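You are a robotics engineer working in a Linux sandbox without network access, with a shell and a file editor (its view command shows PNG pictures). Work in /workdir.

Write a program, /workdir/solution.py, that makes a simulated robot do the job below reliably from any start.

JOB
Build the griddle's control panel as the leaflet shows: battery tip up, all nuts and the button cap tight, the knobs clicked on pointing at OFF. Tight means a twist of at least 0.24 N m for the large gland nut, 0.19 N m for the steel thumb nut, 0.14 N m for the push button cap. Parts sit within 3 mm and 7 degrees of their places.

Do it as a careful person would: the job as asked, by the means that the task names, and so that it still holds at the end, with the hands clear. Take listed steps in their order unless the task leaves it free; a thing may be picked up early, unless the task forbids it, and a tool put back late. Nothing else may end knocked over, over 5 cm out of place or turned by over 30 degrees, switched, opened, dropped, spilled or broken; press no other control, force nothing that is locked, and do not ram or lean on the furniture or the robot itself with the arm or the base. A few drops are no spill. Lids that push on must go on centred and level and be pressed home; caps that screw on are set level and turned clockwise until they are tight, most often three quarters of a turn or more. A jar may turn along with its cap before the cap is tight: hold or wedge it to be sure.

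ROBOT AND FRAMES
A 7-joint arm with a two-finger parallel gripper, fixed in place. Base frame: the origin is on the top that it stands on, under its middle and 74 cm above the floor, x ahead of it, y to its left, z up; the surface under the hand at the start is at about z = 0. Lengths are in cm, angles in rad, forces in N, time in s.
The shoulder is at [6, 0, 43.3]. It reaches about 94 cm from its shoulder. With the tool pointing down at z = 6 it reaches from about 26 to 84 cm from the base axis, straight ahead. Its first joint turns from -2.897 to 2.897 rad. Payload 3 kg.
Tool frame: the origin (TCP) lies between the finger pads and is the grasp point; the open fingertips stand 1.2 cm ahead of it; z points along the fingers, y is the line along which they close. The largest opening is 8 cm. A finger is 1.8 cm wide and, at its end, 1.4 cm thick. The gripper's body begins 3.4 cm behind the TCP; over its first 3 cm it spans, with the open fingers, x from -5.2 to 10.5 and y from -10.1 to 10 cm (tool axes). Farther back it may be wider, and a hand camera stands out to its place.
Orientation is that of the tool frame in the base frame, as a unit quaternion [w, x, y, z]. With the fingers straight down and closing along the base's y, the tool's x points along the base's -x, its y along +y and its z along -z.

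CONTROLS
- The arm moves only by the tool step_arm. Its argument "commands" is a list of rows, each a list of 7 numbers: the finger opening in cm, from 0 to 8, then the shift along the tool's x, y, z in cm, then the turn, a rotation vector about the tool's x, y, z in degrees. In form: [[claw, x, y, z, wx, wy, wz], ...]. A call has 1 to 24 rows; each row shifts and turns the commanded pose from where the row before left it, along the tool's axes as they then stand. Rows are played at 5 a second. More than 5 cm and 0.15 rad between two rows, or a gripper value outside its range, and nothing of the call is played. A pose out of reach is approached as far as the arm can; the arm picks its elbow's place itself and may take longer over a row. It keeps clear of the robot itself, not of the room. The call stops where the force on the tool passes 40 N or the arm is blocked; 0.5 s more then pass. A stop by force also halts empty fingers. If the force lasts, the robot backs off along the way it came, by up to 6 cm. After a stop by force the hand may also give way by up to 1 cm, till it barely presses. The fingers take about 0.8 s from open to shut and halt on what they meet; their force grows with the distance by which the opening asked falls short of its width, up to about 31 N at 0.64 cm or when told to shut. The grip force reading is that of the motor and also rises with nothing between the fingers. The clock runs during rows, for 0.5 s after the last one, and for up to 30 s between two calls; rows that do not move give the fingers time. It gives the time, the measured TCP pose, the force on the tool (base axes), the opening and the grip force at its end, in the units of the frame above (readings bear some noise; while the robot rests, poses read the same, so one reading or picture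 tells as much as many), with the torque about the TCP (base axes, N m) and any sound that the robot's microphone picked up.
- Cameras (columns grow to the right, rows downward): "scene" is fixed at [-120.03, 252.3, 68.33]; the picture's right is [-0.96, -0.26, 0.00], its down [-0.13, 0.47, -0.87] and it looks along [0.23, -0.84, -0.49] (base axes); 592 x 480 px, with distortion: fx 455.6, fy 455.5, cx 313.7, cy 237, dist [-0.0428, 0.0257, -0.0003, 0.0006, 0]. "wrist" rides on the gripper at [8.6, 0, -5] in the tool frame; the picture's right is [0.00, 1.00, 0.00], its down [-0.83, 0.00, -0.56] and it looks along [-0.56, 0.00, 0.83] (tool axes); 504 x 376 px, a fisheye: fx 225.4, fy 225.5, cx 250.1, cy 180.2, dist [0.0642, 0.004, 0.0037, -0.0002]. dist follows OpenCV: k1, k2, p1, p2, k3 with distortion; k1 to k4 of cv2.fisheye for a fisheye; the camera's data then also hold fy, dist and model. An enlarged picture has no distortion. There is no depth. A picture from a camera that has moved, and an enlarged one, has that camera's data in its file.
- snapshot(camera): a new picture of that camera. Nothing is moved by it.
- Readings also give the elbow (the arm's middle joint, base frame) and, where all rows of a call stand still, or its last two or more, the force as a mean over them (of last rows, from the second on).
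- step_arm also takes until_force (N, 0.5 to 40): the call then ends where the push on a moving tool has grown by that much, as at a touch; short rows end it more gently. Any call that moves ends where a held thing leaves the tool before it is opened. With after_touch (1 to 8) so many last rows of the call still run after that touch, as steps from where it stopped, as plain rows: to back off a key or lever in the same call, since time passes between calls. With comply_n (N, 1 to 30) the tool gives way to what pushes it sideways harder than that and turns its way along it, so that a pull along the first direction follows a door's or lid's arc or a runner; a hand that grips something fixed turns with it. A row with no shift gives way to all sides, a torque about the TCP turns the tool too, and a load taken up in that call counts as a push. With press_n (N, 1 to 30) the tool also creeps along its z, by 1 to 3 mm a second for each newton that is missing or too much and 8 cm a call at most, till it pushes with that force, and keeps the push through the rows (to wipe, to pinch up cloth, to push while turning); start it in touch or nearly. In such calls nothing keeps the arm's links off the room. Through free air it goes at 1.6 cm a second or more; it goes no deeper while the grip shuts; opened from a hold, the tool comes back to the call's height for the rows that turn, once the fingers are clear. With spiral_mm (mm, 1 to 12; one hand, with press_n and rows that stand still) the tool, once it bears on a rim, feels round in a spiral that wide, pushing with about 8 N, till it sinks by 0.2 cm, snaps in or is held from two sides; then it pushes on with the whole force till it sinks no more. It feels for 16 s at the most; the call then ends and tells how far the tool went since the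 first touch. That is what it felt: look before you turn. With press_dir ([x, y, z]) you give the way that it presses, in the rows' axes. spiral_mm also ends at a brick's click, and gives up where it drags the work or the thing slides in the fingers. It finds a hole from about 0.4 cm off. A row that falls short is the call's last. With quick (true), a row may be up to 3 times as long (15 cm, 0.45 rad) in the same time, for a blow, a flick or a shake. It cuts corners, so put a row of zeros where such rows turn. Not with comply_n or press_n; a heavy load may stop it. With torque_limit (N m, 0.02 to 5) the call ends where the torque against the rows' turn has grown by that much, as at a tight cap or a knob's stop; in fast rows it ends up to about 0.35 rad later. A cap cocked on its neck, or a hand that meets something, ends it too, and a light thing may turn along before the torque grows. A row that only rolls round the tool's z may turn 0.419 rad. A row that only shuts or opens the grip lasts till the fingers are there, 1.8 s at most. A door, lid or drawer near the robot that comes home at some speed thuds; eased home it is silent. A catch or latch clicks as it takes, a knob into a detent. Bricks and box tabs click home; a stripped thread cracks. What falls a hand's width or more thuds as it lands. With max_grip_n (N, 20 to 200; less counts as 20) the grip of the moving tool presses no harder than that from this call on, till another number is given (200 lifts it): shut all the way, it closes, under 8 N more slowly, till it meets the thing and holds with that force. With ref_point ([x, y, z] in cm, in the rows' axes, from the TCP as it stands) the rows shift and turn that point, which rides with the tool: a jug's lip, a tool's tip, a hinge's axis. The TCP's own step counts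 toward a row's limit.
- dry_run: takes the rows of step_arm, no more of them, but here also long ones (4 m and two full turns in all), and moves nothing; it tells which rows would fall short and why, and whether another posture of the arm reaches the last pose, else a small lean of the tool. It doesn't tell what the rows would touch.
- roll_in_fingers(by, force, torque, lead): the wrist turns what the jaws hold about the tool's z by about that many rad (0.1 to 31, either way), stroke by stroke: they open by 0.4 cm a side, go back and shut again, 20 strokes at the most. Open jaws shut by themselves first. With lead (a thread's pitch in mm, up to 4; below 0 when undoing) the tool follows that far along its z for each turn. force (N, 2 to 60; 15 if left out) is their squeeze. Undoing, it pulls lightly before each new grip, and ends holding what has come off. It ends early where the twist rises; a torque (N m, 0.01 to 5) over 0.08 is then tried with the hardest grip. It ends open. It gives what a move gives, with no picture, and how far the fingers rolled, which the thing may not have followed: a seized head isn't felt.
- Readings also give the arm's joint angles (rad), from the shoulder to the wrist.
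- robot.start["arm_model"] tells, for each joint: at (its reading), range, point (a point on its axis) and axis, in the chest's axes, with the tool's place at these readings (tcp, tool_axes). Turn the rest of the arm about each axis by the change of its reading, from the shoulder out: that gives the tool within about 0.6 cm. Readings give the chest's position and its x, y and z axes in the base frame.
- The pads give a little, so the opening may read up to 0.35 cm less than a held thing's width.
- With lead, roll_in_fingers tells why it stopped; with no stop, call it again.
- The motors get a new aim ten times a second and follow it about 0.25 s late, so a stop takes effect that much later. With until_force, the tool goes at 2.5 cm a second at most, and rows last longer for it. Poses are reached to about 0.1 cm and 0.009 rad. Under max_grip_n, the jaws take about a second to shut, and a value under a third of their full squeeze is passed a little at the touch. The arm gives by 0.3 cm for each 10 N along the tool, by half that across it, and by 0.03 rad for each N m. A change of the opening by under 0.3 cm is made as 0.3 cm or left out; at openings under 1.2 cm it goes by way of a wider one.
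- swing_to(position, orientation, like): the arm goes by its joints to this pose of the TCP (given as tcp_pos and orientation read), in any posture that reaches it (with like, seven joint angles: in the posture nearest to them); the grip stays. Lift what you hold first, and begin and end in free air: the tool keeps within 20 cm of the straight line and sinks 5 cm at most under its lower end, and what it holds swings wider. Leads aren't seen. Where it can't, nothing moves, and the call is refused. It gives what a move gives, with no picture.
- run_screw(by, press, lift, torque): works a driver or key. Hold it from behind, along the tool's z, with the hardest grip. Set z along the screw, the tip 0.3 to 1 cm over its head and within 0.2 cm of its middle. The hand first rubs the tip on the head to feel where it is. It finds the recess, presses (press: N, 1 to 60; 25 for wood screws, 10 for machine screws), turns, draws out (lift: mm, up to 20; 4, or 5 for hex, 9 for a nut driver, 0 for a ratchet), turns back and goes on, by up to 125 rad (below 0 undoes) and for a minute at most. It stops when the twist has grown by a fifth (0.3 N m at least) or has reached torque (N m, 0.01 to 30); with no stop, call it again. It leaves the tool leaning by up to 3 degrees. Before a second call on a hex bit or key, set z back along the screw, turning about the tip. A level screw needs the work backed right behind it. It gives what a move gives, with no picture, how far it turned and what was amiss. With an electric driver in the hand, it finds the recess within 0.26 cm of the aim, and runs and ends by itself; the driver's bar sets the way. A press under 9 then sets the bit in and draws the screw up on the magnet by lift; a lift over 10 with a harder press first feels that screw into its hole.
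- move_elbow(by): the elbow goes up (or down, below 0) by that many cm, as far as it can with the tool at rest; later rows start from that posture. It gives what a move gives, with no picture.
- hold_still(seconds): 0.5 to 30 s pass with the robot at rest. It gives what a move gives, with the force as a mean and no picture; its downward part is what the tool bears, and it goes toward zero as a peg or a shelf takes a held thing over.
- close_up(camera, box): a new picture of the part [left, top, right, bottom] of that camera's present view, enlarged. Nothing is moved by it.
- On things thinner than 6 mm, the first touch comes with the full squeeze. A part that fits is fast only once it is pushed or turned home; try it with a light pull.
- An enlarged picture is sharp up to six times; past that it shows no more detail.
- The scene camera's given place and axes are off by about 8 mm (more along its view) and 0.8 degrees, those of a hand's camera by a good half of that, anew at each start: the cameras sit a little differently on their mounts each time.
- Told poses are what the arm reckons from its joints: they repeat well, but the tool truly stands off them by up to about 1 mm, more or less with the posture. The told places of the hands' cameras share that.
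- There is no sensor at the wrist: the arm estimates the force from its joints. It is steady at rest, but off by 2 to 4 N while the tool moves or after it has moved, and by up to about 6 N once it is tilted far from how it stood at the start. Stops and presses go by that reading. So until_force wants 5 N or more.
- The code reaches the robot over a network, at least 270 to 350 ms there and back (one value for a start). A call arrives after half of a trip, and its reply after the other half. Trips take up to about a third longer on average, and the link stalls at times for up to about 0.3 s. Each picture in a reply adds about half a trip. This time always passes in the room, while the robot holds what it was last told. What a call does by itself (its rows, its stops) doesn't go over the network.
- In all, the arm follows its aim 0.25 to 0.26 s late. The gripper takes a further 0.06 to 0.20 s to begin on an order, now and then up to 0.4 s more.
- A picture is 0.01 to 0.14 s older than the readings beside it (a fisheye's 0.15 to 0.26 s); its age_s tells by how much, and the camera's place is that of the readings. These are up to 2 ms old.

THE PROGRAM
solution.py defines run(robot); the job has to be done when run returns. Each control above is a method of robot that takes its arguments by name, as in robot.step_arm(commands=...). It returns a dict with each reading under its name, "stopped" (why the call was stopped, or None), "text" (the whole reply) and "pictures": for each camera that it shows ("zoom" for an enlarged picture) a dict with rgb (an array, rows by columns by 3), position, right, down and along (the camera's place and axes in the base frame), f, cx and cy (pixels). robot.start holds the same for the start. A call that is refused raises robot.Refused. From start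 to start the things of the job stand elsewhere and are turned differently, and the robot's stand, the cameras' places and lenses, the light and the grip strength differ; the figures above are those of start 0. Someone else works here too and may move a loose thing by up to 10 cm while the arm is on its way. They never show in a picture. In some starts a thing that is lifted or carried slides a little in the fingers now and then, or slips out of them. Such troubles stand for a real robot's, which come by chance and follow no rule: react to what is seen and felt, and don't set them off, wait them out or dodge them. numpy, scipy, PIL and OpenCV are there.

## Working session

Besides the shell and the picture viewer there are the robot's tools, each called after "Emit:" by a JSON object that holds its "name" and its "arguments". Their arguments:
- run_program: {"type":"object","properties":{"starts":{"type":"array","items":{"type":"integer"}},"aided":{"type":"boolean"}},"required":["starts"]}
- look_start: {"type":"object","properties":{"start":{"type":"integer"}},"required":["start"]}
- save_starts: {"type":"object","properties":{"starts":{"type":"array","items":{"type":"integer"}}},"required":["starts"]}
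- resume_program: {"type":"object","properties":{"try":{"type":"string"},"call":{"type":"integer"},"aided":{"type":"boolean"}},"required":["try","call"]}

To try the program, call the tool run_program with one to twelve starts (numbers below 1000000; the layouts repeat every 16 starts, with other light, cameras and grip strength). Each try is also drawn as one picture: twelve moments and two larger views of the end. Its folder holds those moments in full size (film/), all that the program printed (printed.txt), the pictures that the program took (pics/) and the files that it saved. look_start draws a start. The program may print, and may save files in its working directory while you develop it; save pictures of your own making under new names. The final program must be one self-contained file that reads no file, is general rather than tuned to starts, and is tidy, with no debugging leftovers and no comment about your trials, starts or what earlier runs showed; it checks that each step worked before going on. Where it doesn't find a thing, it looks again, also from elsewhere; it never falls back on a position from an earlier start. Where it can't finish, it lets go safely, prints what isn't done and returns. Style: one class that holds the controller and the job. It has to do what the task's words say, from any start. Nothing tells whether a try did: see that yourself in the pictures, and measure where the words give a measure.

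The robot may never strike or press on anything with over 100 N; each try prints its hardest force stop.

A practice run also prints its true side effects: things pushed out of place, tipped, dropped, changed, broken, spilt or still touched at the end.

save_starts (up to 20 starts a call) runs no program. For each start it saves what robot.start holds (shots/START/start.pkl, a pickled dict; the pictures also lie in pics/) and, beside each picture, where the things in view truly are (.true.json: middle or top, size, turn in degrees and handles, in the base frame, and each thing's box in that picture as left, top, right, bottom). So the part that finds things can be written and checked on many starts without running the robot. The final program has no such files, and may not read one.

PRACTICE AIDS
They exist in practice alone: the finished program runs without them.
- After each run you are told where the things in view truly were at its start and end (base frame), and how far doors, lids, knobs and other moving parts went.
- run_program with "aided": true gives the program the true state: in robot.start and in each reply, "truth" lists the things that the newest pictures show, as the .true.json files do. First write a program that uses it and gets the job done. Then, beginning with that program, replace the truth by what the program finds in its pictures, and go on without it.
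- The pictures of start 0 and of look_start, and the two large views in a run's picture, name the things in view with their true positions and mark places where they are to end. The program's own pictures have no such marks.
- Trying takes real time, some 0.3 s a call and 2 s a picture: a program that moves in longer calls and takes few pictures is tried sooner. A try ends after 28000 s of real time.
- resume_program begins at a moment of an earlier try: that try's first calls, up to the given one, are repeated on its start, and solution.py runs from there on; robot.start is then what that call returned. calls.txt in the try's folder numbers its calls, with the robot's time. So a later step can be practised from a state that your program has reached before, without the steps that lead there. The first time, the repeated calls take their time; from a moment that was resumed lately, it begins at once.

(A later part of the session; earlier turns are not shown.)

```bash
cd /workdir && cat src/a_head.py src/a_shapes.py src/a_steps.py src/b_class.py src/c_motion.py
```

```text
"""Builds the griddle's control panel with one arm and its wrist camera.

Lengths are in cm, angles in rad, forces in N and torques in N m. A pose is a pair of
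position and rotation matrix in the base frame.
"""
from collections import namedtuple
from functools import lru_cache
from itertools import product

import cv2
import numpy as np
from scipy.optimize import least_squares
from scipy.spatial.transform import Rotation

UP = np.array([0.0, 0.0, 1.0])
FLAT = np.array([1.0, 1.0, 0.0])
LEVEL = np.eye(3)

# The arm, with all joints at zero: shoulder, then the steps to elbow, wrist and TCP.
SHOULDER = np.array([6.0, 0.0, 43.3])
UPPER_ARM = np.array([8.25, 0.0, 31.6])
FOREARM = np.array([-8.25, 0.0, 38.4])
WRIST_TO_TCP = np.array([-8.8, 0.0, 20.7])
FINGER_TIP = 1.2
SHUT = 0.4

# A solid is an upright box with rounded sides (a cylinder where it is all rounding).
Solid = namedtuple("Solid", "centre half radius axes", defaults=(0.0, LEVEL))
STAND = (
    Solid((-5.0, 4.35, 8.35), (19.9, 17.7, 2.0)),
    Solid((0.0, 0.0, 3.0), (0.0, 0.0, 4.0), 13.0),
    Solid((6.0, 0.0, 30.0), (0.0, 0.0, 20.0), 10.2),
)
TABLE = Solid((0.0, 0.0, -50.0), (200.0, 200.0, 50.0))
TABLE_ENDS, TABLE_FRONT = 56.0, -28.0
CLUTTER_TOP = 8.8
CLUTTER = Solid((0.0, 0.0, 0.0), (200.0, 200.0, CLUTTER_TOP))


def rot_z(angle):
    c, s = np.cos(angle), np.sin(angle)
    o = np.zeros_like(c)
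    return np.stack([c, -s, o, s, c, o, o, o, o + 1], -1).reshape(np.shape(angle) + (3, 3))


def rot_y(angle):
    c, s = np.cos(angle), np.sin(angle)
    o = np.zeros_like(c)
    return np.stack([c, o, s, o, o + 1, o, -s, o, c], -1).reshape(np.shape(angle) + (3, 3))


def tool_down(yaw, lean=0.0):
    """Tool axes with the fingers down, the camera looking towards yaw; lean lowers it."""
    return rot_z(yaw) @ rot_y(np.pi - lean)


def unit(v):
    return v / (np.linalg.norm(v, axis=-1, keepdims=True) + 1e-12)


def wrap(angle):
    return (angle + np.pi) % (2 * np.pi) - np.pi


def box_points(low, high, step):
    """Points on the surface of a box."""
    axes = [np.linspace(a, b, int(np.ceil((b - a) / step)) + 1) for a, b in zip(low, high)]
    points = np.stack(np.meshgrid(*axes), -1).reshape(-1, 3)
    return points[np.any(np.isclose(points, low) | np.isclose(points, high), axis=1)]


def distance_to(solid, points):
    """Signed distance of points from a solid."""
    d = np.abs((points - solid.centre) @ solid.axes) - solid.half
    side = np.hypot(np.maximum(d[..., 0], 0), np.maximum(d[..., 1], 0)) - solid.radius
    side = side + np.minimum(np.maximum(d[..., 0], d[..., 1]), 0)
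    return (np.hypot(np.maximum(side, 0), np.maximum(d[..., 2], 0))
            + np.minimum(np.maximum(side, d[..., 2]), 0))


def grid(reach, step):
    """Offsets on a regular grid, within a reach along each axis."""
    axes = [np.arange(-int(r / step), int(r / step) + 1) * step for r in reach]
    return np.stack(np.meshgrid(*axes), -1).reshape(-1, 3)


def heading(vector):
    return np.arctan2(vector[1], vector[0])


def turned_by(rotation_vector):
    return Rotation.from_rotvec(rotation_vector).as_matrix()


def cylinder(foot, radius, height, axes=LEVEL):
    return Solid(foot + axes[:, 2] * height / 2, (0.0, 0.0, height / 2), radius, axes)


def block(thing, low, high):
    """A box given by its corners in the frame of a thing."""
    low, high = np.array(low, float), np.array(high, float)
    return Solid(thing.pos + thing.rot @ (low + high) / 2, (high - low) / 2, 0.0, thing.rot)


# A shape is what the camera looks for: turned profiles at (x, y), and straight edges.
# A profile lists (radius, height) corners and runs round the material.
# What lies under its floor, or behind the profiles of its cover, does not show.
Shape = namedtuple("Shape", "turned edges floor cover", defaults=((), -np.inf, ()))


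def lathe(*profile):
    return Shape(((0.0, 0.0, profile),))


def placed(shape, x, y=0.0, z=0.0):
    """The turned profiles of a shape, shifted."""
    return tuple((a + x, b + y, tuple((r, h + z) for r, h in profile))
                 for a, b, profile in shape.turned)


def lifted(edges, z):
    return tuple(tuple((x, y, h + z) for x, y, h in edge) for edge in edges)


def frame(x0, x1, y0, y1, z0, z1=None):
    """The edges of a rectangle that rises from z0 at y0 to z1 at y1."""
    z1 = z0 if z1 is None else z1
    corners = ((x0, y0, z0), (x1, y0, z0), (x1, y1, z1), (x0, y1, z1))
    return tuple(zip(corners, corners[1:] + corners[:1]))


SPINDLE = lathe((0, 0), (0.77, 0), (0.77, 1.92), (0.7, 2.0), (0.5, 2.0), (0.5, 7.28), (0.39, 7.4),
                (0, 7.4))
BUSH = lathe((0.53, 0), (0.78, 0), (0.78, 1.56), (0.75, 1.6), (0.56, 1.6), (0.53, 1.56))
GLAND_NUT = lathe((1.36, 0), (1.69, 0), (1.69, 1.5), (1.66, 1.74), (1.6, 1.8), (0.6, 1.8),
                  (0.54, 1.74), (0.54, 1.5), (1.36, 1.5))
BATTERY = lathe((0, 0), (0.71, 0), (0.71, 3.6), (0.71, 4.8), (0.6, 4.9), (0.27, 4.9), (0.27, 5.05),
                (0, 5.05))
THUMB_NUT = lathe((0.33, 0), (0.7, 0), (0.7, 0.6), (1.185, 0.6), (1.185, 1.45), (1.135, 1.5),
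                  (0.38, 1.5), (0.33, 1.45))
CAP = lathe((1.25, 0), (1.58, 0), (1.58, 1.5), (1.56, 1.8), (1.46, 1.9), (0.9, 1.9), (0.9, 2.3),
            (0.8, 2.4), (0, 2.4), (0, 1.5), (1.25, 1.5))
BEZEL = lathe((0.56, 0), (0.95, 0), (0.95, 0.7), (2.18, 0.7), (2.18, 1.42), (2.1, 1.5),
              (0.65, 1.5), (0.56, 1.42))
KNOB = lathe((0.55, 0), (1.8, 0), (1.8, 1.3), (1.76, 1.55), (1.67, 1.65), (0, 1.65), (0, 1.25),
             (0.55, 1.25))
POINTER = Shape((), frame(-1.6, -0.2, -0.2, 0.2, 2.78))

VALVE = lathe((0, 1.2), (1.5, 1.2), (1.5, 1.75), (1.27, 1.8), (1.32, 3.6), (1.32, 4.48), (1.2, 4.6),
              (0.93, 4.6), (0.83, 4.5), (0.83, 1.8), (0, 1.8))
TUBE = lathe((0, 1.2), (1.5, 1.2), (1.5, 3.15), (1.2, 3.2), (1.2, 7.5), (1.1, 7.6), (0.86, 7.6),
             (0.76, 7.5), (0.76, 3.0), (0, 3.0))
POST = lathe((0, 1.2), (0.8, 1.2), (0.8, 6.35), (0.75, 6.4), (0.3, 6.4), (0.3, 7.85), (0.18, 8.0),
             (0, 8.0))
HOLDER = lathe((0.82, 0.4), (1.2, 0.4), (1.2, 1.6), (0.82, 1.6))

# Places along the manifold's x axis, which points away from the igniter.
IGNITER, VALVES, POSTS = -7.8, (0.0, 7.2), (-13.5, 13.5)
MANIFOLD = Shape(
    placed(TUBE, IGNITER) + placed(VALVE, VALVES[0]) + placed(VALVE, VALVES[1])
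    + placed(POST, POSTS[0]) + placed(POST, POSTS[1]),
    frame(-15.7, 15.7, -5.4, 5.8, 1.2) + frame(-3.95, 13.1, 3.55, 5.25, 2.4))
FASCIA = Shape(
    tuple((x, 0.0, ((r, 1.4),)) for x, r in (
        (IGNITER, 1.28), (VALVES[0], 1.08), (VALVES[1], 1.08), (POSTS[0], 0.38), (POSTS[1], 0.38))),
    frame(-15.15, 15.15, -2.8, 2.8, 1.4))
TRAY = Shape((), frame(-10.9, 10.9, -13.4, 13.4, 1.4) + frame(-10.6, 10.6, -13.1, 13.1, 1.4))
LEAFLET = Shape((), frame(-21.0, 21.0, 0.0, 15.4, 0.8, 26.5))

View = namedtuple("View", "rgb log pos axes focal centre dist tool_pos tool_rot width fields")
Sighting = namedtuple("Sighting", "pos rot score")
FAINT_EDGE = 0.04
STANDING = (0.5, 0.5, 0, 0, 0, 0)

# A tint is a range that brightness, redness or blueness keeps to at a (radius, height) on a
# part. They are logarithms, taken against the trays' cardboard.
Tint = namedtuple("Tint", "radius height channel low high")
BRIGHT, RED, BLUE = range(3)

# A part has a radius where it is held, and heights of the TCP over its foot to hold it at. Its
# tints show where it stands upright, its hues however it lies. Fallen, it is held at its waist.
Part = namedtuple("Part", "name shape radius height grips waist least_score tints hues")
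SPINDLE_PART = Part("valve spindle", SPINDLE, 0.5, 7.4, (6.4,), 4.9, 0.35,
                    (Tint(0.2, 5.5, BLUE, -9, -0.2),),
                    (Tint(0.3, 1.0, BLUE, -9, 0.0), Tint(0.3, 6.0, BLUE, -9, 0.0)))
BUSH_PART = Part("seal bush", BUSH, 0.78, 1.6, (2.2, 2.45), 0.9, 0.5,
                 (Tint(0.66, 1.6, BRIGHT, 0.1, 9), Tint(0.66, 1.6, BLUE, 0.17, 9)),
                 (Tint(0.6, 0.8, BRIGHT, -0.6, 9), Tint(0.6, 0.8, BLUE, 0.1, 9)))
GLAND_PART = Part("gland nut", GLAND_NUT, 1.68, 1.8, (2.25, 2.6), 0.9, 0.68,
                  (Tint(1.1, 1.8, BLUE, -9, 0.18), Tint(0.2, 1.8, BRIGHT, -9, -0.3)),
                  (Tint(1.3, 0.9, BLUE, -9, 0.1),))
BATTERY_PART = Part("battery", BATTERY, 0.71, 5.05, (4.6,), 3.6, 0.33,
                    (Tint(0.7, 2.4, RED, 0.25, 9),),
                    (Tint(0.4, 0.6, RED, 0.25, 9), Tint(0.4, 4.5, RED, -9, 0.1)))
THUMB_PART = Part("thumb nut", THUMB_NUT, 1.17, 1.5, (1.6, 2.3), 1.05, 0.72,
                  (Tint(0.75, 1.5, BLUE, 0.15, 9),), (Tint(0.9, 1.05, BLUE, 0.05, 9),))
CAP_PART = Part("button cap", CAP, 1.58, 2.4, (1.8, 2.3), 0.9, 0.58,
                (Tint(0.5, 2.4, RED, 0.4, 9), Tint(1.25, 1.9, BLUE, 0.1, 9)),
                (Tint(1.3, 0.9, BRIGHT, -9, -0.2),))
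BEZEL_PART = Part("bezel", BEZEL, 2.16, 1.5, (2.0, 2.3), 1.1, 0.55,
                  (Tint(1.4, 1.5, BLUE, 0.1, 9),), (Tint(1.6, 1.1, BLUE, 0.05, 9),))
KNOB_PART = Part("knob", KNOB, 1.79, 2.8, (1.7, 2.3), 0.8, 0.45,
                 (Tint(1.3, 1.65, BRIGHT, -9, -0.2), Tint(1.3, 1.65, BLUE, 0.1, 9)),
                 (Tint(1.4, 0.8, BRIGHT, -9, -0.2), Tint(0.4, 2.2, BRIGHT, -9, -0.2)))
FASCIA_PART = Part("fascia", FASCIA, 2.8, 1.4, (1.45, 1.7, 1.95), 0.7, 0.5, (), ())
TRAY_PARTS = ((GLAND_PART, BUSH_PART, SPINDLE_PART, BATTERY_PART),
              (CAP_PART, BEZEL_PART, THUMB_PART, KNOB_PART))
KEYED = (FASCIA_PART, KNOB_PART)
SLENDER = (SPINDLE_PART, BATTERY_PART)

# Groups of (leans, shifts off the part's middle) for the hand, the plainest first.
GRASPS = (((0.0,), (0.0,)), ((0.0,), (-0.25, 0.25)), ((-0.17, 0.17), (0.0,)),
          ((-0.35, 0.35), (0.0,)), ((-0.55, -0.75), (0.0,)))
FASCIA_GRASPS = (((0.0,), (0.0, -1.5, 1.5, -3.0, 3.0)),)
VIEWPOINTS = ((0.0, 0.0, 0.0), (9.0, 4.0, 0.0), (-4.0, -9.0, 0.0), (-7.0, 7.0, 0.0))

# A step puts a part on the manifold at x. Its foot meets the panel at the height mouth, cannot
# fall off any more under the height caught, and is home at the height seat. A part with a
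# torque is screwed there.
Step = namedtuple("Step", "part x mouth caught seat torque", defaults=(0.0,))
FASCIA_TOP = 6.68
PITCH = 0.14
STEPS = (
    *(Step(SPINDLE_PART, x, 4.6, 3.0, 1.8) for x in VALVES),
    *(Step(BUSH_PART, x, 9.2, 5.0, 3.8) for x in VALVES),
    *(Step(GLAND_PART, x, 7.7, 4.85, 4.0, 0.24) for x in VALVES),
    Step(BATTERY_PART, IGNITER, 7.6, 5.5, 3.2),
    Step(FASCIA_PART, 0.0, 8.0, 5.7, FASCIA_TOP - 1.4),
    *(Step(THUMB_PART, x, 8.0, 7.7, 6.7, 0.19) for x in POSTS),
    Step(CAP_PART, IGNITER, 8.0, 7.47, 6.9, 0.14),
    *(Step(BEZEL_PART, x, 9.2, 7.0, 6.17) for x in VALVES),
    *(Step(KNOB_PART, x, 9.2, 8.6, 7.95) for x in VALVES),
)

Loose = namedtuple("Loose", "part pos rot")


class Failure(Exception):
    """A step cannot be finished."""


class Slip(Exception):
    """The held part has left the fingers."""


class PanelBuilder:
    """The arm's controller and the job."""

    def __init__(self, robot):
        self.robot = robot
        self.limits = np.array(robot.start["arm_model"]["range"], float)
        self.claw = 8.0
        self.held, self.snapped = None, False
        self.note(robot.start)
        self.lens = self.view_from(robot.start["pictures"]["wrist"])
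        self.mount_error, self.cardboard = np.zeros(6), np.zeros(3)
        self.panel = self.leaflet = self.wall = None
        self.trays, self.loose, self.done = [], [], []
        self.slips, self.tumbled = [], []
        self.panel_top = 8.0
        self.dice, self.variety, self.margin = np.random.default_rng(0), 0.0, 0.05
    # ------------------------------------------------------------------ kinematics

    @staticmethod
    def forward(q):
        """TCP, tool axes, elbow and wrist for joint angles (last axis)."""
        upper = rot_z(q[..., 0]) @ rot_y(q[..., 1]) @ rot_z(q[..., 2])
        fore = upper @ rot_y(q[..., 3])
        hand = fore @ rot_z(q[..., 4]) @ rot_y(q[..., 5])
        elbow = SHOULDER + upper @ UPPER_ARM
        wrist = elbow + fore @ FOREARM
        return wrist + hand @ WRIST_TO_TCP, hand @ rot_z(q[..., 6]), elbow, wrist

    def postures(self, pos, rot):
        """The joint angles that reach a pose with elbow up and wrist clear, sampled along the last joint."""
        q7 = np.linspace(*self.limits[6], 200)
        wrist = pos - rot @ rot_z(-q7) @ WRIST_TO_TCP
        q7 = q7[np.all([distance_to(solid, wrist) > 7.0 for solid in [CLUTTER, *self.leaflet_solids(0.0)]], axis=0)]
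        hand = rot @ rot_z(-q7)
        reach = pos - hand @ WRIST_TO_TCP - SHOULDER
        a, b = np.linalg.norm(UPPER_ARM), np.linalg.norm(FOREARM)
        kink = np.arctan2(UPPER_ARM[0], UPPER_ARM[2]) - np.arctan2(FOREARM[0], FOREARM[2])
        local = np.einsum("nji,nj->ni", hand, reach)
        with np.errstate(invalid="ignore"):
            q4 = np.arccos(((reach ** 2).sum(1) - a * a - b * b) / (2 * a * b)) + kink
            bent = rot_y(-q4) @ UPPER_ARM + FOREARM
            roll = np.arcsin(-local[:, 1] / bent[:, 0])
        found = []
        for q5 in (roll, wrap(np.pi - roll)):
            q6 = wrap(np.arctan2(bent[:, 0] * np.cos(q5), bent[:, 2])
                      - np.arctan2(local[:, 0], local[:, 2]))
            upper = hand @ rot_y(-q6) @ rot_z(-q5) @ rot_y(-q4)
            for s in (1, -1):
                found.append(np.c_[np.arctan2(s * upper[:, 1, 2], s * upper[:, 0, 2]),
                                   s * np.arccos(np.clip(upper[:, 2, 2], -1, 1)),
                                   np.arctan2(s * upper[:, 2, 1], -s * upper[:, 2, 0]),
                                   q4, q5, q6, q7])
        q = np.vstack(found)
        return q[(self.joint_room(q) > 0) & (np.abs(q[:, 2]) < 1.5)]

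    def joint_room(self, q):
        return np.minimum(q - self.limits[:, 0], self.limits[:, 1] - q).min(-1)

    def bearing_of(self, q):
        """Numbers that tell postures apart, also where the first and third joint are in line."""
        return np.c_[self.forward(q)[2] / 20.0, q[:, :1] + q[:, 2:3], q[:, 3:], 0.3 * q[:, :1]]

    def posture_for(self, poses, roll=0.0):
        """The cost and joint angles of the best posture to begin a run of poses in.

        The last joint is to have room for a roll.
        """
        first = self.postures(*poses[0])
        first = first[first[:, 6] + roll < self.limits[6, 1]]
        q, room, strain = first, self.joint_room(first), 0.0
        for pose in poses[1:]:
            options = self.postures(*pose)
            if not len(options) or not len(first):
                return np.inf, None
            gaps = np.linalg.norm(self.bearing_of(q)[:, None] - self.bearing_of(options), axis=2)
            q, strain = options[gaps.argmin(1)], np.maximum(strain, gaps.min(1))
            room = np.minimum(room, self.joint_room(q))
        if not len(first):
            return np.inf, None
        cost = (6.0 * np.maximum(0.3 - room, 0) + 0.4 * np.abs(first[:, 2])
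                + 2.0 * np.maximum(strain - 0.5, 0) + 0.2 * np.abs(first[:, 4])
                + 0.12 * np.linalg.norm(first - self.joints, axis=1))
        cost[(room < 0.04) | (strain > 1.2)] = np.inf
        return cost.min(), first[cost.argmin()]

    # ------------------------------------------------------------------ clearance

    @staticmethod
    def hand_boxes(width):
        """The pads, fingers, body and camera of the hand as boxes in tool axes."""
        h = width / 2
        return np.array([
            ((-0.9, h, -0.7), (0.9, h + 1.5, FINGER_TIP)),
            ((-0.9, -h - 1.5, -0.7), (0.9, -h, FINGER_TIP)),
            ((-1.05, h + 0.8, -3.4), (1.05, h + 2.7, -0.7)),
            ((-1.05, -h - 2.7, -3.4), (1.05, -h - 0.8, -0.7)),
            ((-2.0, -10.3, -6.5), (2.0, 10.3, -3.4)), ((-3.0, -10.3, -11.0), (3.0, 10.3, -6.5)),
            ((-5.2, -1.6, -8.1), (-3.0, 1.6, -4.5)), ((7.6, -1.2, -8.3), (10.9, 1.2, -5.0)),
            ((3.0, -0.5, -9.8), (7.6, 0.5, -7.0))])

    def hand_points(self, width, step):
        """Points on the hand and the wrist, in tool axes."""
        turn = np.arange(0, 2 * np.pi, step / 4.5)
        wrist = [rot_z(turn) @ (4.5, 0.0, z) for z in (-11.0, -15.0, -21.0, -27.0)]
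        return np.vstack([box_points(low, high, step) for low, high in self.hand_boxes(width)] + wrist)

    @staticmethod
    def clearance(pos, rot, points, solids):
        """The least distance between tool-fixed points and solids, for one pose or many."""
        world = np.asarray(pos)[..., None, :] + points @ np.swapaxes(rot, -1, -2)
        flat = world.reshape(-1, 3)
        middle = (flat.min(0) + flat.max(0)) / 2
        spread = np.linalg.norm(flat.max(0) - middle)
        least = np.full(world.shape[:-2], 3.0)
        for solid in solids:
            if distance_to(solid, middle) < spread + 3.0:
                least = np.minimum(least, distance_to(solid, world).min(-1))
        return least

    def air_rooms(self, pos, rot):
        """How far the hand and its load keep from what is on the table, panel, stand and leaflet."""
        points = np.vstack([self.hand_points(self.width, 2.0), self.load_points()])
        panel = [block(self.panel, (-16.0, -3.5, 0), (16.0, 3.5, self.panel_top + 0.5))] if self.panel else []
        return np.array([self.clearance(pos, rot, points, solids)
                         for solids in ([CLUTTER], panel, STAND, self.leaflet_solids(2.2))])

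    def air_room(self, pos, rot):
        return self.air_rooms(pos, rot).min(0)

    def joint_path(self, start, end):
        count = int(np.abs(end - start).max() / 0.06) + 3
        return start + np.linspace(0, 1, count)[:, None] * (end - start)

    def path_is_clear(self, start, end, margins):
        pos, rot, elbow, wrist = self.forward(self.joint_path(start, end))
        if pos[:, 2].min() < min(CLUTTER_TOP + FINGER_TIP, pos[0, 2] - 0.1, pos[-1, 2] - 0.1):
            return False
        if rot[:, 2, 2].max() > max(-0.9, rot[0, 2, 2], rot[-1, 2, 2]) + 0.2:
            return False
        arm = np.vstack([wrist, (2 * wrist + elbow) / 3])
        return (np.all(self.air_rooms(pos, rot).min(1) > margins)
                and all(distance_to(s, arm).min() > 9.0 for s in self.leaflet_solids(0.0)))

    def routes(self, goal):
        """Clear ways to a posture as lists of postures, straight or by way of higher poses."""
        start = self.joints
        at_ends = self.air_rooms(*self.forward(np.array([start, goal]))[:2]).min(1)
        margins = np.minimum((0.3, 0.3, 0.8, 0.8), at_ends - 0.05)
        if self.path_is_clear(start, goal, margins):
            yield [goal]
        for rise in (3.0, 7.0, 13.0, 20.0):
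            for shares in ((0.5,), (0.33, 0.67), (0.0, 0.25, 0.5, 0.75, 1.0)):
                for out in (0.0, -6.0, 6.0):
                    way = [self.raised(start, goal, s, rise, out) for s in shares] + [goal]
                    if all(self.path_is_clear(a, b, margins) for a, b in zip([start] + way, way)):
                        yield way

    def raised(self, start, goal, share, rise, out):
        """A posture part of the way from start to goal, with the TCP moved up and outwards."""
        q = start + share * (goal - start)
        ends, here = self.forward(np.array([start, goal]))[0], self.forward(q)[0]
        aim = here + out * unit((here - SHOULDER) * (1, 1, 0))
        aim[2] = (1 - share) * ends[0, 2] + share * ends[1, 2] + rise
        for _ in range(6):
            pos = self.forward(q + np.vstack([np.zeros(7), 1e-4 * np.eye(7)]))[0]
            slope = (pos[1:] - pos[0]).T / 1e-4
            q = q + slope.T @ np.linalg.solve(slope @ slope.T + 20.0 * np.eye(3), aim - pos[0])
            q = np.clip(q, self.limits[:, 0] + 0.05, self.limits[:, 1] - 0.05)
        return q

    # ------------------------------------------------------------------ motion

    def note(self, reply):
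        """Takes over the readings of a reply, and notices when the held part is gone."""
        w, x, y, z = reply["orientation"]
        self.pos = np.array(reply["tcp_pos"], float)
        self.joints = np.array(reply["joint angles"], float)
        self.rot = Rotation.from_quat([x, y, z, w]).as_matrix()
        self.width = float(reply["width"])
        self.force = np.array(reply["contact_force"], float)
        self.torque = np.array(reply["wrist_torque"], float)
        self.reply = reply
        self.snapped |= "snap" in str(reply.get("heard"))
        if self.held is not None and self.width < SHUT:
            self.lose_track(self.pos)
            raise Slip
        return reply

    def rows(self, poses, step=4.0, turn=0.13):
        """The rows that lead in straight lines through the poses."""
        rows, (pos, rot) = [], (self.pos, self.rot)
        for goal, goal_rot in poses:
            spin = Rotation.from_matrix(rot.T @ goal_rot).as_rotvec()
            count = int(max(1, np.ceil(np.linalg.norm(goal - pos) / step),
                            np.ceil(np.linalg.norm(spin) / turn)))
            for _ in range(count):
                shift = rot.T @ (goal - pos) / count
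                rows.append([float(v) for v in (self.claw, *shift, *np.degrees(spin / count))])
                rot = rot @ Rotation.from_rotvec(spin / count).as_matrix()
            pos, rot = goal, goal_rot
        return rows

    def play(self, rows, **options):
        """Plays rows; tells whether they ran to their end."""
        for i in range(0, len(rows), 24):
            if self.note(self.robot.step_arm(commands=rows[i:i + 24], **options))["stopped"]:
                return False
        return True

    def move(self, pos, rot=None, step=4.0, **options):
        return self.play(self.rows([(pos, self.rot if rot is None else rot)], step), **options)

    def settle(self, pos, rot):
        """Goes to a pose and corrects what the motors leave over."""
        self.move(pos, rot)
        if np.linalg.norm(self.pos - pos) > 0.09:
            self.move(pos, rot)

    def set_claw(self, width, **options):
        self.claw = float(np.clip(width, 0.0, 8.0))
        self.play([[self.claw, 0, 0, 0, 0, 0, 0]], **options)

    def can_reach(self, poses):
        reply = self.robot.dry_run(commands=self.rows(poses, step=60.0, turn=3.0))
        return not reply.get("would fall short")

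    def swing(self, goal, depth=0):
        """Goes by the joints to a posture, in halves where the way bows out."""
        pos, rot, _, _ = self.forward(self.joint_path(self.joints, goal))
        bow = np.linalg.norm(np.cross(pos - pos[0], unit(pos[-1] - pos[0])), axis=1).max()
        if bow < 12.0 and pos[:, 2].min() > min(pos[0, 2], pos[-1, 2]) - 4.0:
            x, y, z, w = Rotation.from_matrix(rot[-1]).as_quat().tolist()
            try:
                self.note(self.robot.swing_to(position=pos[-1].tolist(), orientation=[w, x, y, z],
                                              like=goal.tolist()))
                return np.linalg.norm(self.pos - pos[-1]) < 1.0
            except self.robot.Refused:
                depth += 1
        return (depth < 4 and self.swing((self.joints + goal) / 2, depth + 1)
                and self.swing(goal, depth + 1))

    def travel(self, goal):
        """Goes through free air to a posture; tells whether it got there."""
        for attempt in range(3):
            ways = self.routes(goal)
            for _ in range(attempt):
                next(ways, None)
            way = next(ways, None)
            if way is None:
                break
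            if all(self.swing(q) for q in way):
                return True
        return False

    def go_to_best(self, options):
        """Goes to the first pose of the best of (cost, poses[, roll]) that the arm can follow.

        Gives that option's poses, or None. After mishaps, chance has a say in what is best.
        """
        options = [(cost + self.variety * self.dice.random(), *rest) for cost, *rest in options]
        ranked = []
        for cost, poses, *roll in sorted(options, key=lambda option: option[0]):
            if len(ranked) >= 4 and cost > sorted(r[0] for r in ranked)[3]:
                break
            extra, q = self.posture_for(poses, *roll)
            if np.isfinite(extra):
                ranked.append((cost + extra, q, poses))
        for _, q, poses in sorted(ranked, key=lambda option: option[0])[:6]:
            if self.travel(q) and (len(poses) == 1 or self.can_reach(poses[1:] + [(poses[0][0], poses[-1][1])])):
                return poses
        return None
```

```bash
cd /workdir && cat src/d_vision.py src/e_world.py
```

```text
    # ------------------------------------------------------------------ pictures

    def view_from(self, picture):
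        axes = np.array([picture["right"], picture["down"], picture["along"]], float).T
        rgb = np.asarray(picture["rgb"], np.float32)
        return View(rgb, np.log(rgb + 12.0), np.array(picture["position"], float),
                    Rotation.from_matrix(axes).as_matrix(),
                    np.array([picture["f"], picture.get("fy") or picture["f"]]),
                    np.array([picture["cx"], picture["cy"]]),
                    picture["dist"] if picture.get("model") == "fisheye" else None,
                    self.pos, self.rot, self.width, {})

    def camera(self, view):
        """The pose of the camera in a view, with what calibration found out about its mount."""
        return view.pos + view.axes @ self.mount_error[:3], view.axes @ turned_by(self.mount_error[3:])

    def project(self, view, points):
        eye, axes = self.camera(view)
        ray = (points - eye) @ axes
        if view.dist is None:
            return view.centre + view.focal * ray[..., :2] / np.maximum(ray[..., 2:], 0.01)
        radius = np.hypot(ray[..., :1], ray[..., 1:2]) + 1e-9
        angle = np.minimum(np.arctan2(radius, ray[..., 2:]), 1.4)
        bent = angle * np.polyval([*view.dist[::-1], 1.0], angle ** 2)
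        return view.centre + view.focal * ray[..., :2] * bent / radius

    def in_sight(self, view, points):
        """Which points are in the picture and not behind the hand."""
        pixels = self.project(view, points)
        seen = np.all((pixels > 2) & (pixels < np.array(view.rgb.shape[1::-1]) - 3), axis=-1)
        if view.dist is not None:
            seen &= np.linalg.norm(pixels - view.centre, axis=-1) < 1.1 * view.focal[0]
        eye = (self.camera(view)[0] - view.tool_pos) @ view.tool_rot
        ray = (points - view.tool_pos) @ view.tool_rot - eye + 1e-9
        for low, high in self.hand_boxes(view.width)[:5]:
            a, b = (low - eye) / ray, (high - eye) / ray
            enter, leave = np.minimum(a, b).max(-1), np.maximum(a, b).min(-1)
            seen &= (enter > leave) | (leave < 0) | (enter > 0.97)
        return seen

    @staticmethod
    def sample(image, pixels):
        flat = pixels.reshape(-1, 2).astype(np.float32)
        rows = np.pad(flat, ((0, 1000 - len(flat) % 1000), (0, 0))).reshape(-1, 1000, 2)
        values = cv2.remap(image, rows, None, cv2.INTER_LINEAR, borderMode=cv2.BORDER_REPLICATE)
        depth = image.shape[2]
        return values.reshape(-1, depth)[:len(flat)].reshape(*pixels.shape[:-1], depth)

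    @staticmethod
    def slopes(image, blur):
        smooth = cv2.GaussianBlur(image, (0, 0), blur)
        return [cv2.Sobel(smooth, -1, *order, scale=blur / 8) for order in ((1, 0), (0, 1))]

    def edge_field(self, image, blur):
        """For each pixel, the doubled direction of the edge there, as long as it is distinct."""
        gx, gy = self.slopes(image, blur)
        xx, yy, xy = (gx * gx).sum(-1), (gy * gy).sum(-1), (gx * gy).sum(-1)
        return np.dstack([xx - yy, 2 * xy]) / (xx + yy + FAINT_EDGE ** 2)[..., None]

    # ------------------------------------------------------------------ outlines

    @staticmethod
    @lru_cache(None)
    def material(profile):
        """A map of a profile's inside, 100 pixels to the cm."""
        inside = np.zeros((1400, 300), np.uint8)
        cv2.fillPoly(inside, [np.round((np.array(profile) + (0, 1)) * 100).astype(np.int32)], 1)
        return cv2.erode(inside, np.ones((3, 3))) > 0

    def outline(self, shape, eye, spacing):
        """Points and tangents on the edges of a shape that show from an eye in its frame."""
        points, tangents = [], []
        for x, y, profile in shape.turned:
            away, facing = np.hypot(eye[0] - x, eye[1] - y), heading(eye - (x, y, 0))
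            for (r, z), (next_r, next_z) in zip(profile, profile[1:] + profile[:1]):
                if r > 0:
                    turn = np.linspace(0, 2 * np.pi, int(2 * np.pi * r / spacing) + 3, endpoint=False)
                    points.append(rot_z(turn) @ (r, 0, z) + (x, y, 0))
                    tangents.append(rot_z(turn)[:, :, 1])
                if next_z - z > 0.25 and 0 < r < away:
                    side = np.linspace((r, 0, z), (next_r, 0, next_z), int((next_z - z) / spacing) + 3)
                    for turn in facing + np.array([1, -1]) * np.arccos(r / away):
                        points.append(side[1:-1] @ rot_z(turn).T + (x, y, 0))
                        tangents.append(np.tile(UP, (len(side) - 2, 1)))
        for start, end in shape.edges:
            along = np.subtract(end, start)
            points.append(np.linspace(start, end, int(np.linalg.norm(along) / spacing) + 3)[1:-1])
            tangents.append(np.tile(unit(along), (len(points[-1]), 1)))
        points, tangents = np.vstack(points), np.vstack(tangents)
        rays = points[:, None] + unit(eye - points)[:, None] * (0.04 * 1.14 ** np.arange(42))[:, None]
        shown = points[:, 2] > shape.floor
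        for x, y, profile in shape.turned + shape.cover:
            radius = np.minimum(np.hypot(rays[..., 0] - x, rays[..., 1] - y) * 100 + 0.5, 299)
            height = np.clip(rays[..., 2] * 100 + 100.5, 0, 1399)
            shown &= ~self.material(profile)[height.astype(int), radius.astype(int)].any(1)
        return points[shown], tangents[shown]

    def trace(self, view, shape, pos, rot, gap):
        """The outline of a thing in a view, a point every gap pixels: points and their normals."""
        eye = self.camera(view)[0]
        spacing = gap * np.linalg.norm(eye - pos) / view.focal[0]
        points, tangents = self.outline(shape, (eye - pos) @ rot, spacing)
        points, tangents = pos + points @ rot.T, tangents @ rot.T
        along = unit(self.project(view, points + 0.01 * tangents) - self.project(view, points))
        return points, along[:, ::-1] * (1, -1)

    def scores(self, views, shape, pos, rot, offsets, blur, gap=5.0, masked=True):
        """How well the pictures' edges follow a thing's outline, for each offset of the thing."""
        total, share = np.zeros(len(offsets)), 0.0
        for view in views:
            if blur not in view.fields:
                view.fields[blur] = self.edge_field(view.log, blur)
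            points, normals = self.trace(view, shape, pos, rot, gap)
            seen = self.in_sight(view, points) | (not masked)
            if not seen.any():
                continue
            x, y = normals[seen].T
            field = self.sample(view.fields[blur], self.project(view, points[seen] + offsets[:, None]))
            total += (field[..., 0] @ (x * x - y * y) + field[..., 1] @ (2 * x * y)) / len(seen)
            share += seen.mean()
        return total / max(share, 0.6)

    def score(self, views, shape, pos, rot):
        return self.scores(views, shape, pos, rot, np.zeros((1, 3)), 1.0, 2.5)[0]

    def nearest_edges(self, view, pixels, normals, reach):
        """How far along its normal each pixel lies from an edge, and how distinct that edge is."""
        if "slopes" not in view.fields:
            view.fields["slopes"] = self.slopes(view.log, 1.0)
        steps = np.arange(-reach - 0.25, reach + 0.3, 0.25)
        places = pixels[:, None] + steps[:, None] * normals[:, None]
        gx, gy = (self.sample(slope, places) for slope in view.fields["slopes"])
        x, y = normals[:, None, :1], normals[:, None, 1:]
        across, along = np.linalg.norm(gx * x + gy * y, axis=-1), np.linalg.norm(gy * x - gx * y, axis=-1)
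        peak = across[:, 1:-1]
        is_edge = (peak >= across[:, :-2]) & (peak > across[:, 2:]) & (peak > 2 * along[:, 1:-1])
        distinct = is_edge * peak / (peak + FAINT_EDGE)
        best = (distinct * np.exp(-0.5 * (steps[1:-1] / reach) ** 2)).argmax(1)
        return steps[1:-1][best], distinct[np.arange(len(best)), best]

    def fit(self, views, shape, pos, rot, slack):
        """Draws a thing's pose onto the edges; slack tells its freedom along and about its axes."""
        change = np.zeros(6)
        for reach in (3.0, 3.0, 2.5, 2.0, 2.0):
            here, axes = pos + rot @ change[:3], rot @ turned_by(change[3:])
            normal, pull, count = np.zeros((6, 6)), np.zeros(6), 0
            for view in views:
                points, normals = self.trace(view, shape, here, axes, 3.0)
                seen = self.in_sight(view, points)
                points, normals = points[seen], normals[seen]
                if not seen.any():
                    continue
                pixels = self.project(view, points)
                miss, distinct = self.nearest_edges(view, pixels, normals, reach)
                moves = [*rot.T, *(np.cross(axis, points - here) for axis in rot.T)]
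                slope = np.array([((self.project(view, points + 1e-3 * move) - pixels) * normals).sum(1)
                                  for move in moves]) / 1e-3
                weight = distinct ** 2 / (1 + (2.5 * miss / reach) ** 2)
                normal, pull = normal + slope * weight @ slope.T, pull + slope @ (weight * miss)
                count += len(points)
            prior = (1 + count / 60) / (np.array(slack) + 1e-6) ** 2
            change += np.linalg.solve(normal + np.diag(prior), pull - prior * change)
        pos, rot = pos + rot @ change[:3], rot @ turned_by(change[3:])
        return Sighting(pos, rot, self.score(views, shape, pos, rot))

    def locate(self, view, shape, pos, rot, reach, slack):
        """Finds a thing within a reach of where it is expected, along its own axes."""
        pixel = np.linalg.norm(self.camera(view)[0] - pos) / view.focal[0]
        blur = float(np.clip(round(max(reach) / pixel / 25), 2, 4))
        for blur, reach in ((blur, reach), (1.0, np.minimum(reach, 2 * blur * pixel))):
            offsets = grid(reach, 1.3 * blur * pixel) @ rot.T
            pos = pos + offsets[self.scores([view], shape, pos, rot, offsets, blur).argmax()]
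        return self.fit([view], shape, pos, rot, slack)

    def hunt(self, views, shape, middle, reach, yaws, cell=0.5):
        """The best pose for a large thing on the table, by its level edges."""
        points, tangents = self.outline(shape, np.array([0.0, 0.0, 500.0]), 1.0)
        level = np.abs(tangents[:, 2]) < 0.1
        points, tangents = points[level], tangents[level]
        margin, half = int(np.hypot(*points[:, :2].T).max() / cell) + 2, int(reach / cell)
        size = 2 * (margin + half) + 1
        plane = (grid((margin + half + 0.5, margin + half + 0.5, 0), 1) * cell + middle * FLAT)
        plane = plane.reshape(size, size, 3)
        fields = {}
        for z in np.unique(points[:, 2].round()):
            height = points[points[:, 2].round() == z, 2].mean()
            total, seen = np.zeros((size, size, 2), np.float32), np.zeros((size, size, 1), np.float32)
            for view in views:
                shown = self.in_sight(view, plane + height * UP)[..., None]
                smooth = cv2.GaussianBlur(view.log, (0, 0), 0.8)
                top_view = self.sample(smooth, self.project(view, plane + height * UP))
                total, seen = total + shown * self.edge_field(top_view, 1.0), seen + shown
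            fields[z] = np.moveaxis(total / np.maximum(seen, 1), 2, 0).copy()
        best, best_yaw = np.full((2 * half + 1,) * 2, -np.inf, np.float32), np.zeros((2 * half + 1,) * 2)
        for yaw in yaws:
            total = np.zeros_like(best)
            for point, tangent in zip(points @ rot_z(yaw).T, tangents @ rot_z(yaw).T):
                column, row = np.round(point[:2] / cell).astype(int) + margin
                field = fields[point[2].round()][:, row:row + len(best), column:column + len(best)]
                doubled = 2 * heading(tangent)
                total -= float(np.cos(doubled)) * field[0] + float(np.sin(doubled)) * field[1]
            best_yaw[total > best] = yaw
            best = np.maximum(best, total)
        found = []
        for _ in range(5):
            row, column = np.unravel_index(best.argmax(), best.shape)
            pos, rot = plane[row + margin, column + margin], rot_z(best_yaw[row, column])
            offsets = grid((2.5, 0, 0), 0.25) @ rot.T
            pos = pos + offsets[self.scores(views, shape, pos, rot, offsets, 1.0).argmax()]
            pos, rot, _ = self.fit(views, shape, pos, rot, (3, 3, 0, 0, 0, 0.2))
            marks = [self.locate(view, shape, pos, rot, (1.5, 1.5, 0), (1, 1, 0, 0, 0, 0.03)).score
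                     for view in views if self.in_sight(view, pos[None])[0]]
            found.append(Sighting(pos, rot, np.mean(sorted(marks)[-2:] or [0.0])))
            cv2.circle(best, (int(column), int(row)), 6, -np.inf, -1)
        return max(found, key=lambda sighting: sighting.score)

    def on_floor(self, place):
        """The point on the table, or on a tray's floor, under a place."""
        inside = any(np.all(np.abs((place - tray.pos) @ tray.rot)[:2] < (10.75, 13.25))
                     for tray in self.trays)
        return place * FLAT + (0.4 if inside else 0.0) * UP

    # ------------------------------------------------------------------ what stands where

    def leaflet_solids(self, margin):
        """The leaflet on its stand, and the wall behind it."""
        if self.leaflet is None:
            return []
        pos, rot, _ = self.leaflet
        board = Solid(pos + rot @ (0.0, 7.95, 13.5), np.add((21.0, 0.3, 15.5), margin), 0.0,
                      rot @ turned_by((-0.54, 0.0, 0.0)))
        return [board, block(self.leaflet, (-21 - margin, 8, 0), (21 + margin, 40, 14)),
                block(self.leaflet, (-21 - margin, 15, 0), (21 + margin, 40, 26.5)), self.wall]

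    def on_panel(self, x, z=0.0):
        return self.panel.pos + self.panel.rot @ (x, 0.0, z)

    def panel_solids(self, but_at=None):
        """The manifold with what is fitted to it, but for the round things at one place."""
        solids = [block(self.panel, (-15.8, -5.5, 0), (15.8, 5.9, 1.2)),
                  block(self.panel, (-4.0, 3.4, 0), (16.4, 5.3, 3.3))]
        solids += [block(self.panel, (x - 0.6, -3.5, 0), (x + 0.6, 3.5, 3.1)) for x in VALVES]
        rounds = [(IGNITER, 0.0, 1.2, 7.6)] + [(x, 0.0, 1.35, 4.6) for x in VALVES]
        rounds += [(x, 0.0, *size) for x in POSTS for size in ((0.8, 6.4), (0.3, 8.0))]
        for step in self.done:
            if step.part is FASCIA_PART:
                solids.append(block(self.panel, (-15.2, -2.85, step.seat), (15.2, 2.85, step.seat + 1.4)))
            else:
                rounds.append((step.x, step.seat, step.part.radius, step.part.height))
        return solids + [cylinder(self.on_panel(x, z), radius, height)
                         for x, z, radius, height in rounds if x != but_at]

    def part_solid(self, thing):
        if thing.part is FASCIA_PART:
            return block(thing, (-15.15, -2.8, 0), (15.15, 2.8, 1.4))
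        return cylinder(thing.pos, thing.part.radius, thing.part.height, thing.rot)

    def obstacles(self, but=None, but_at=None):
        solids = [TABLE, *STAND, *self.leaflet_solids(0.3), *self.panel_solids(but_at)]
        for tray in self.trays:
            solids.append(block(tray, (-10.9, -13.4, 0), (10.9, 13.4, 0.4)))
            for s in (1, -1):
                solids.append(block(tray, (10.75 * s - 0.15, -13.4, 0), (10.75 * s + 0.15, 13.4, 1.4)))
                solids.append(block(tray, (-10.9, 13.25 * s - 0.15, 0), (10.9, 13.25 * s + 0.15, 1.4)))
        solids += [cylinder(tray.pos + tray.rot @ (x, 8.5, 0.0), 1.2, 1.6)
                   for tray in self.trays[:1] for x in (-6.0, 0.0, 6.0)]
        return solids + [self.part_solid(thing) for thing in self.loose if thing is not but]

    def load_points(self):
        """Points round the held part, in tool axes."""
        if self.held is None:
            return np.zeros((1, 3))
        solid = self.part_solid(self.held)
        half = np.add(solid.half, (solid.radius, solid.radius, 0.0))
        return solid.centre + box_points(-half, half, 1.5) @ solid.axes.T

    def hand_room(self, pos, rot, width, solids):
        """The clearance of the hand at poses; its body, which is known less well, counts as larger."""
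        fingers = np.vstack([box_points(*box, 0.45) for box in self.hand_boxes(width)[:4]])
        body = self.hand_points(width, 1.0)
        return np.minimum(self.clearance(pos, rot, fingers, solids),
                          self.clearance(pos, rot, body[body[:, 2] < -3.3], solids) - 0.1)

    def screens(self):
        """The large things that may hide a part."""
        return [*STAND, *self.leaflet_solids(0.0), *self.panel_solids()]

    @staticmethod
    def is_hidden(eye, points, solids, margin=0.4):
        """Whether something stands between an eye and a point, or each of many."""
        lines = np.linspace(eye + 0 * points, points + 1.5 * unit(eye - points), 40)
        return np.any([distance_to(solid, lines).min(0) < margin for solid in solids], axis=0)

    @staticmethod
    def stands(thing):
        return thing.rot[2, 2] > 0.985

    def lose_track(self, place):
        """Notes that the held part is somewhere near a place now, and may lie in any way."""
        self.slips.append(place)
        self.tumbled.append(self.held.part)
        self.held = None

    def fitted(self, part):
        return [step for step in self.done if step.part is part]

    def station(self, x):
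        """The shape of what stands on the manifold at x, in a frame of its own."""
        turned = placed(TUBE if x == IGNITER else VALVE if x in VALVES else POST, 0.0)
        for step in self.done:
            if step.x == x and step.part is not FASCIA_PART:
                turned += placed(step.part.shape, 0.0, 0.0, step.seat)
        return Shape(turned, (), FASCIA_TOP - 0.02 if self.fitted(FASCIA_PART) else -np.inf)

    def assembly(self):
        """The shape of the manifold with all that is fitted to it."""
        turned = sum((placed(self.station(x), x) for x in (IGNITER, *VALVES, *POSTS)), ())
        if self.fitted(FASCIA_PART):
            return Shape(turned, lifted(FASCIA.edges, FASCIA_TOP - 1.4), FASCIA_TOP - 0.02)
        return Shape(turned, MANIFOLD.edges)
```

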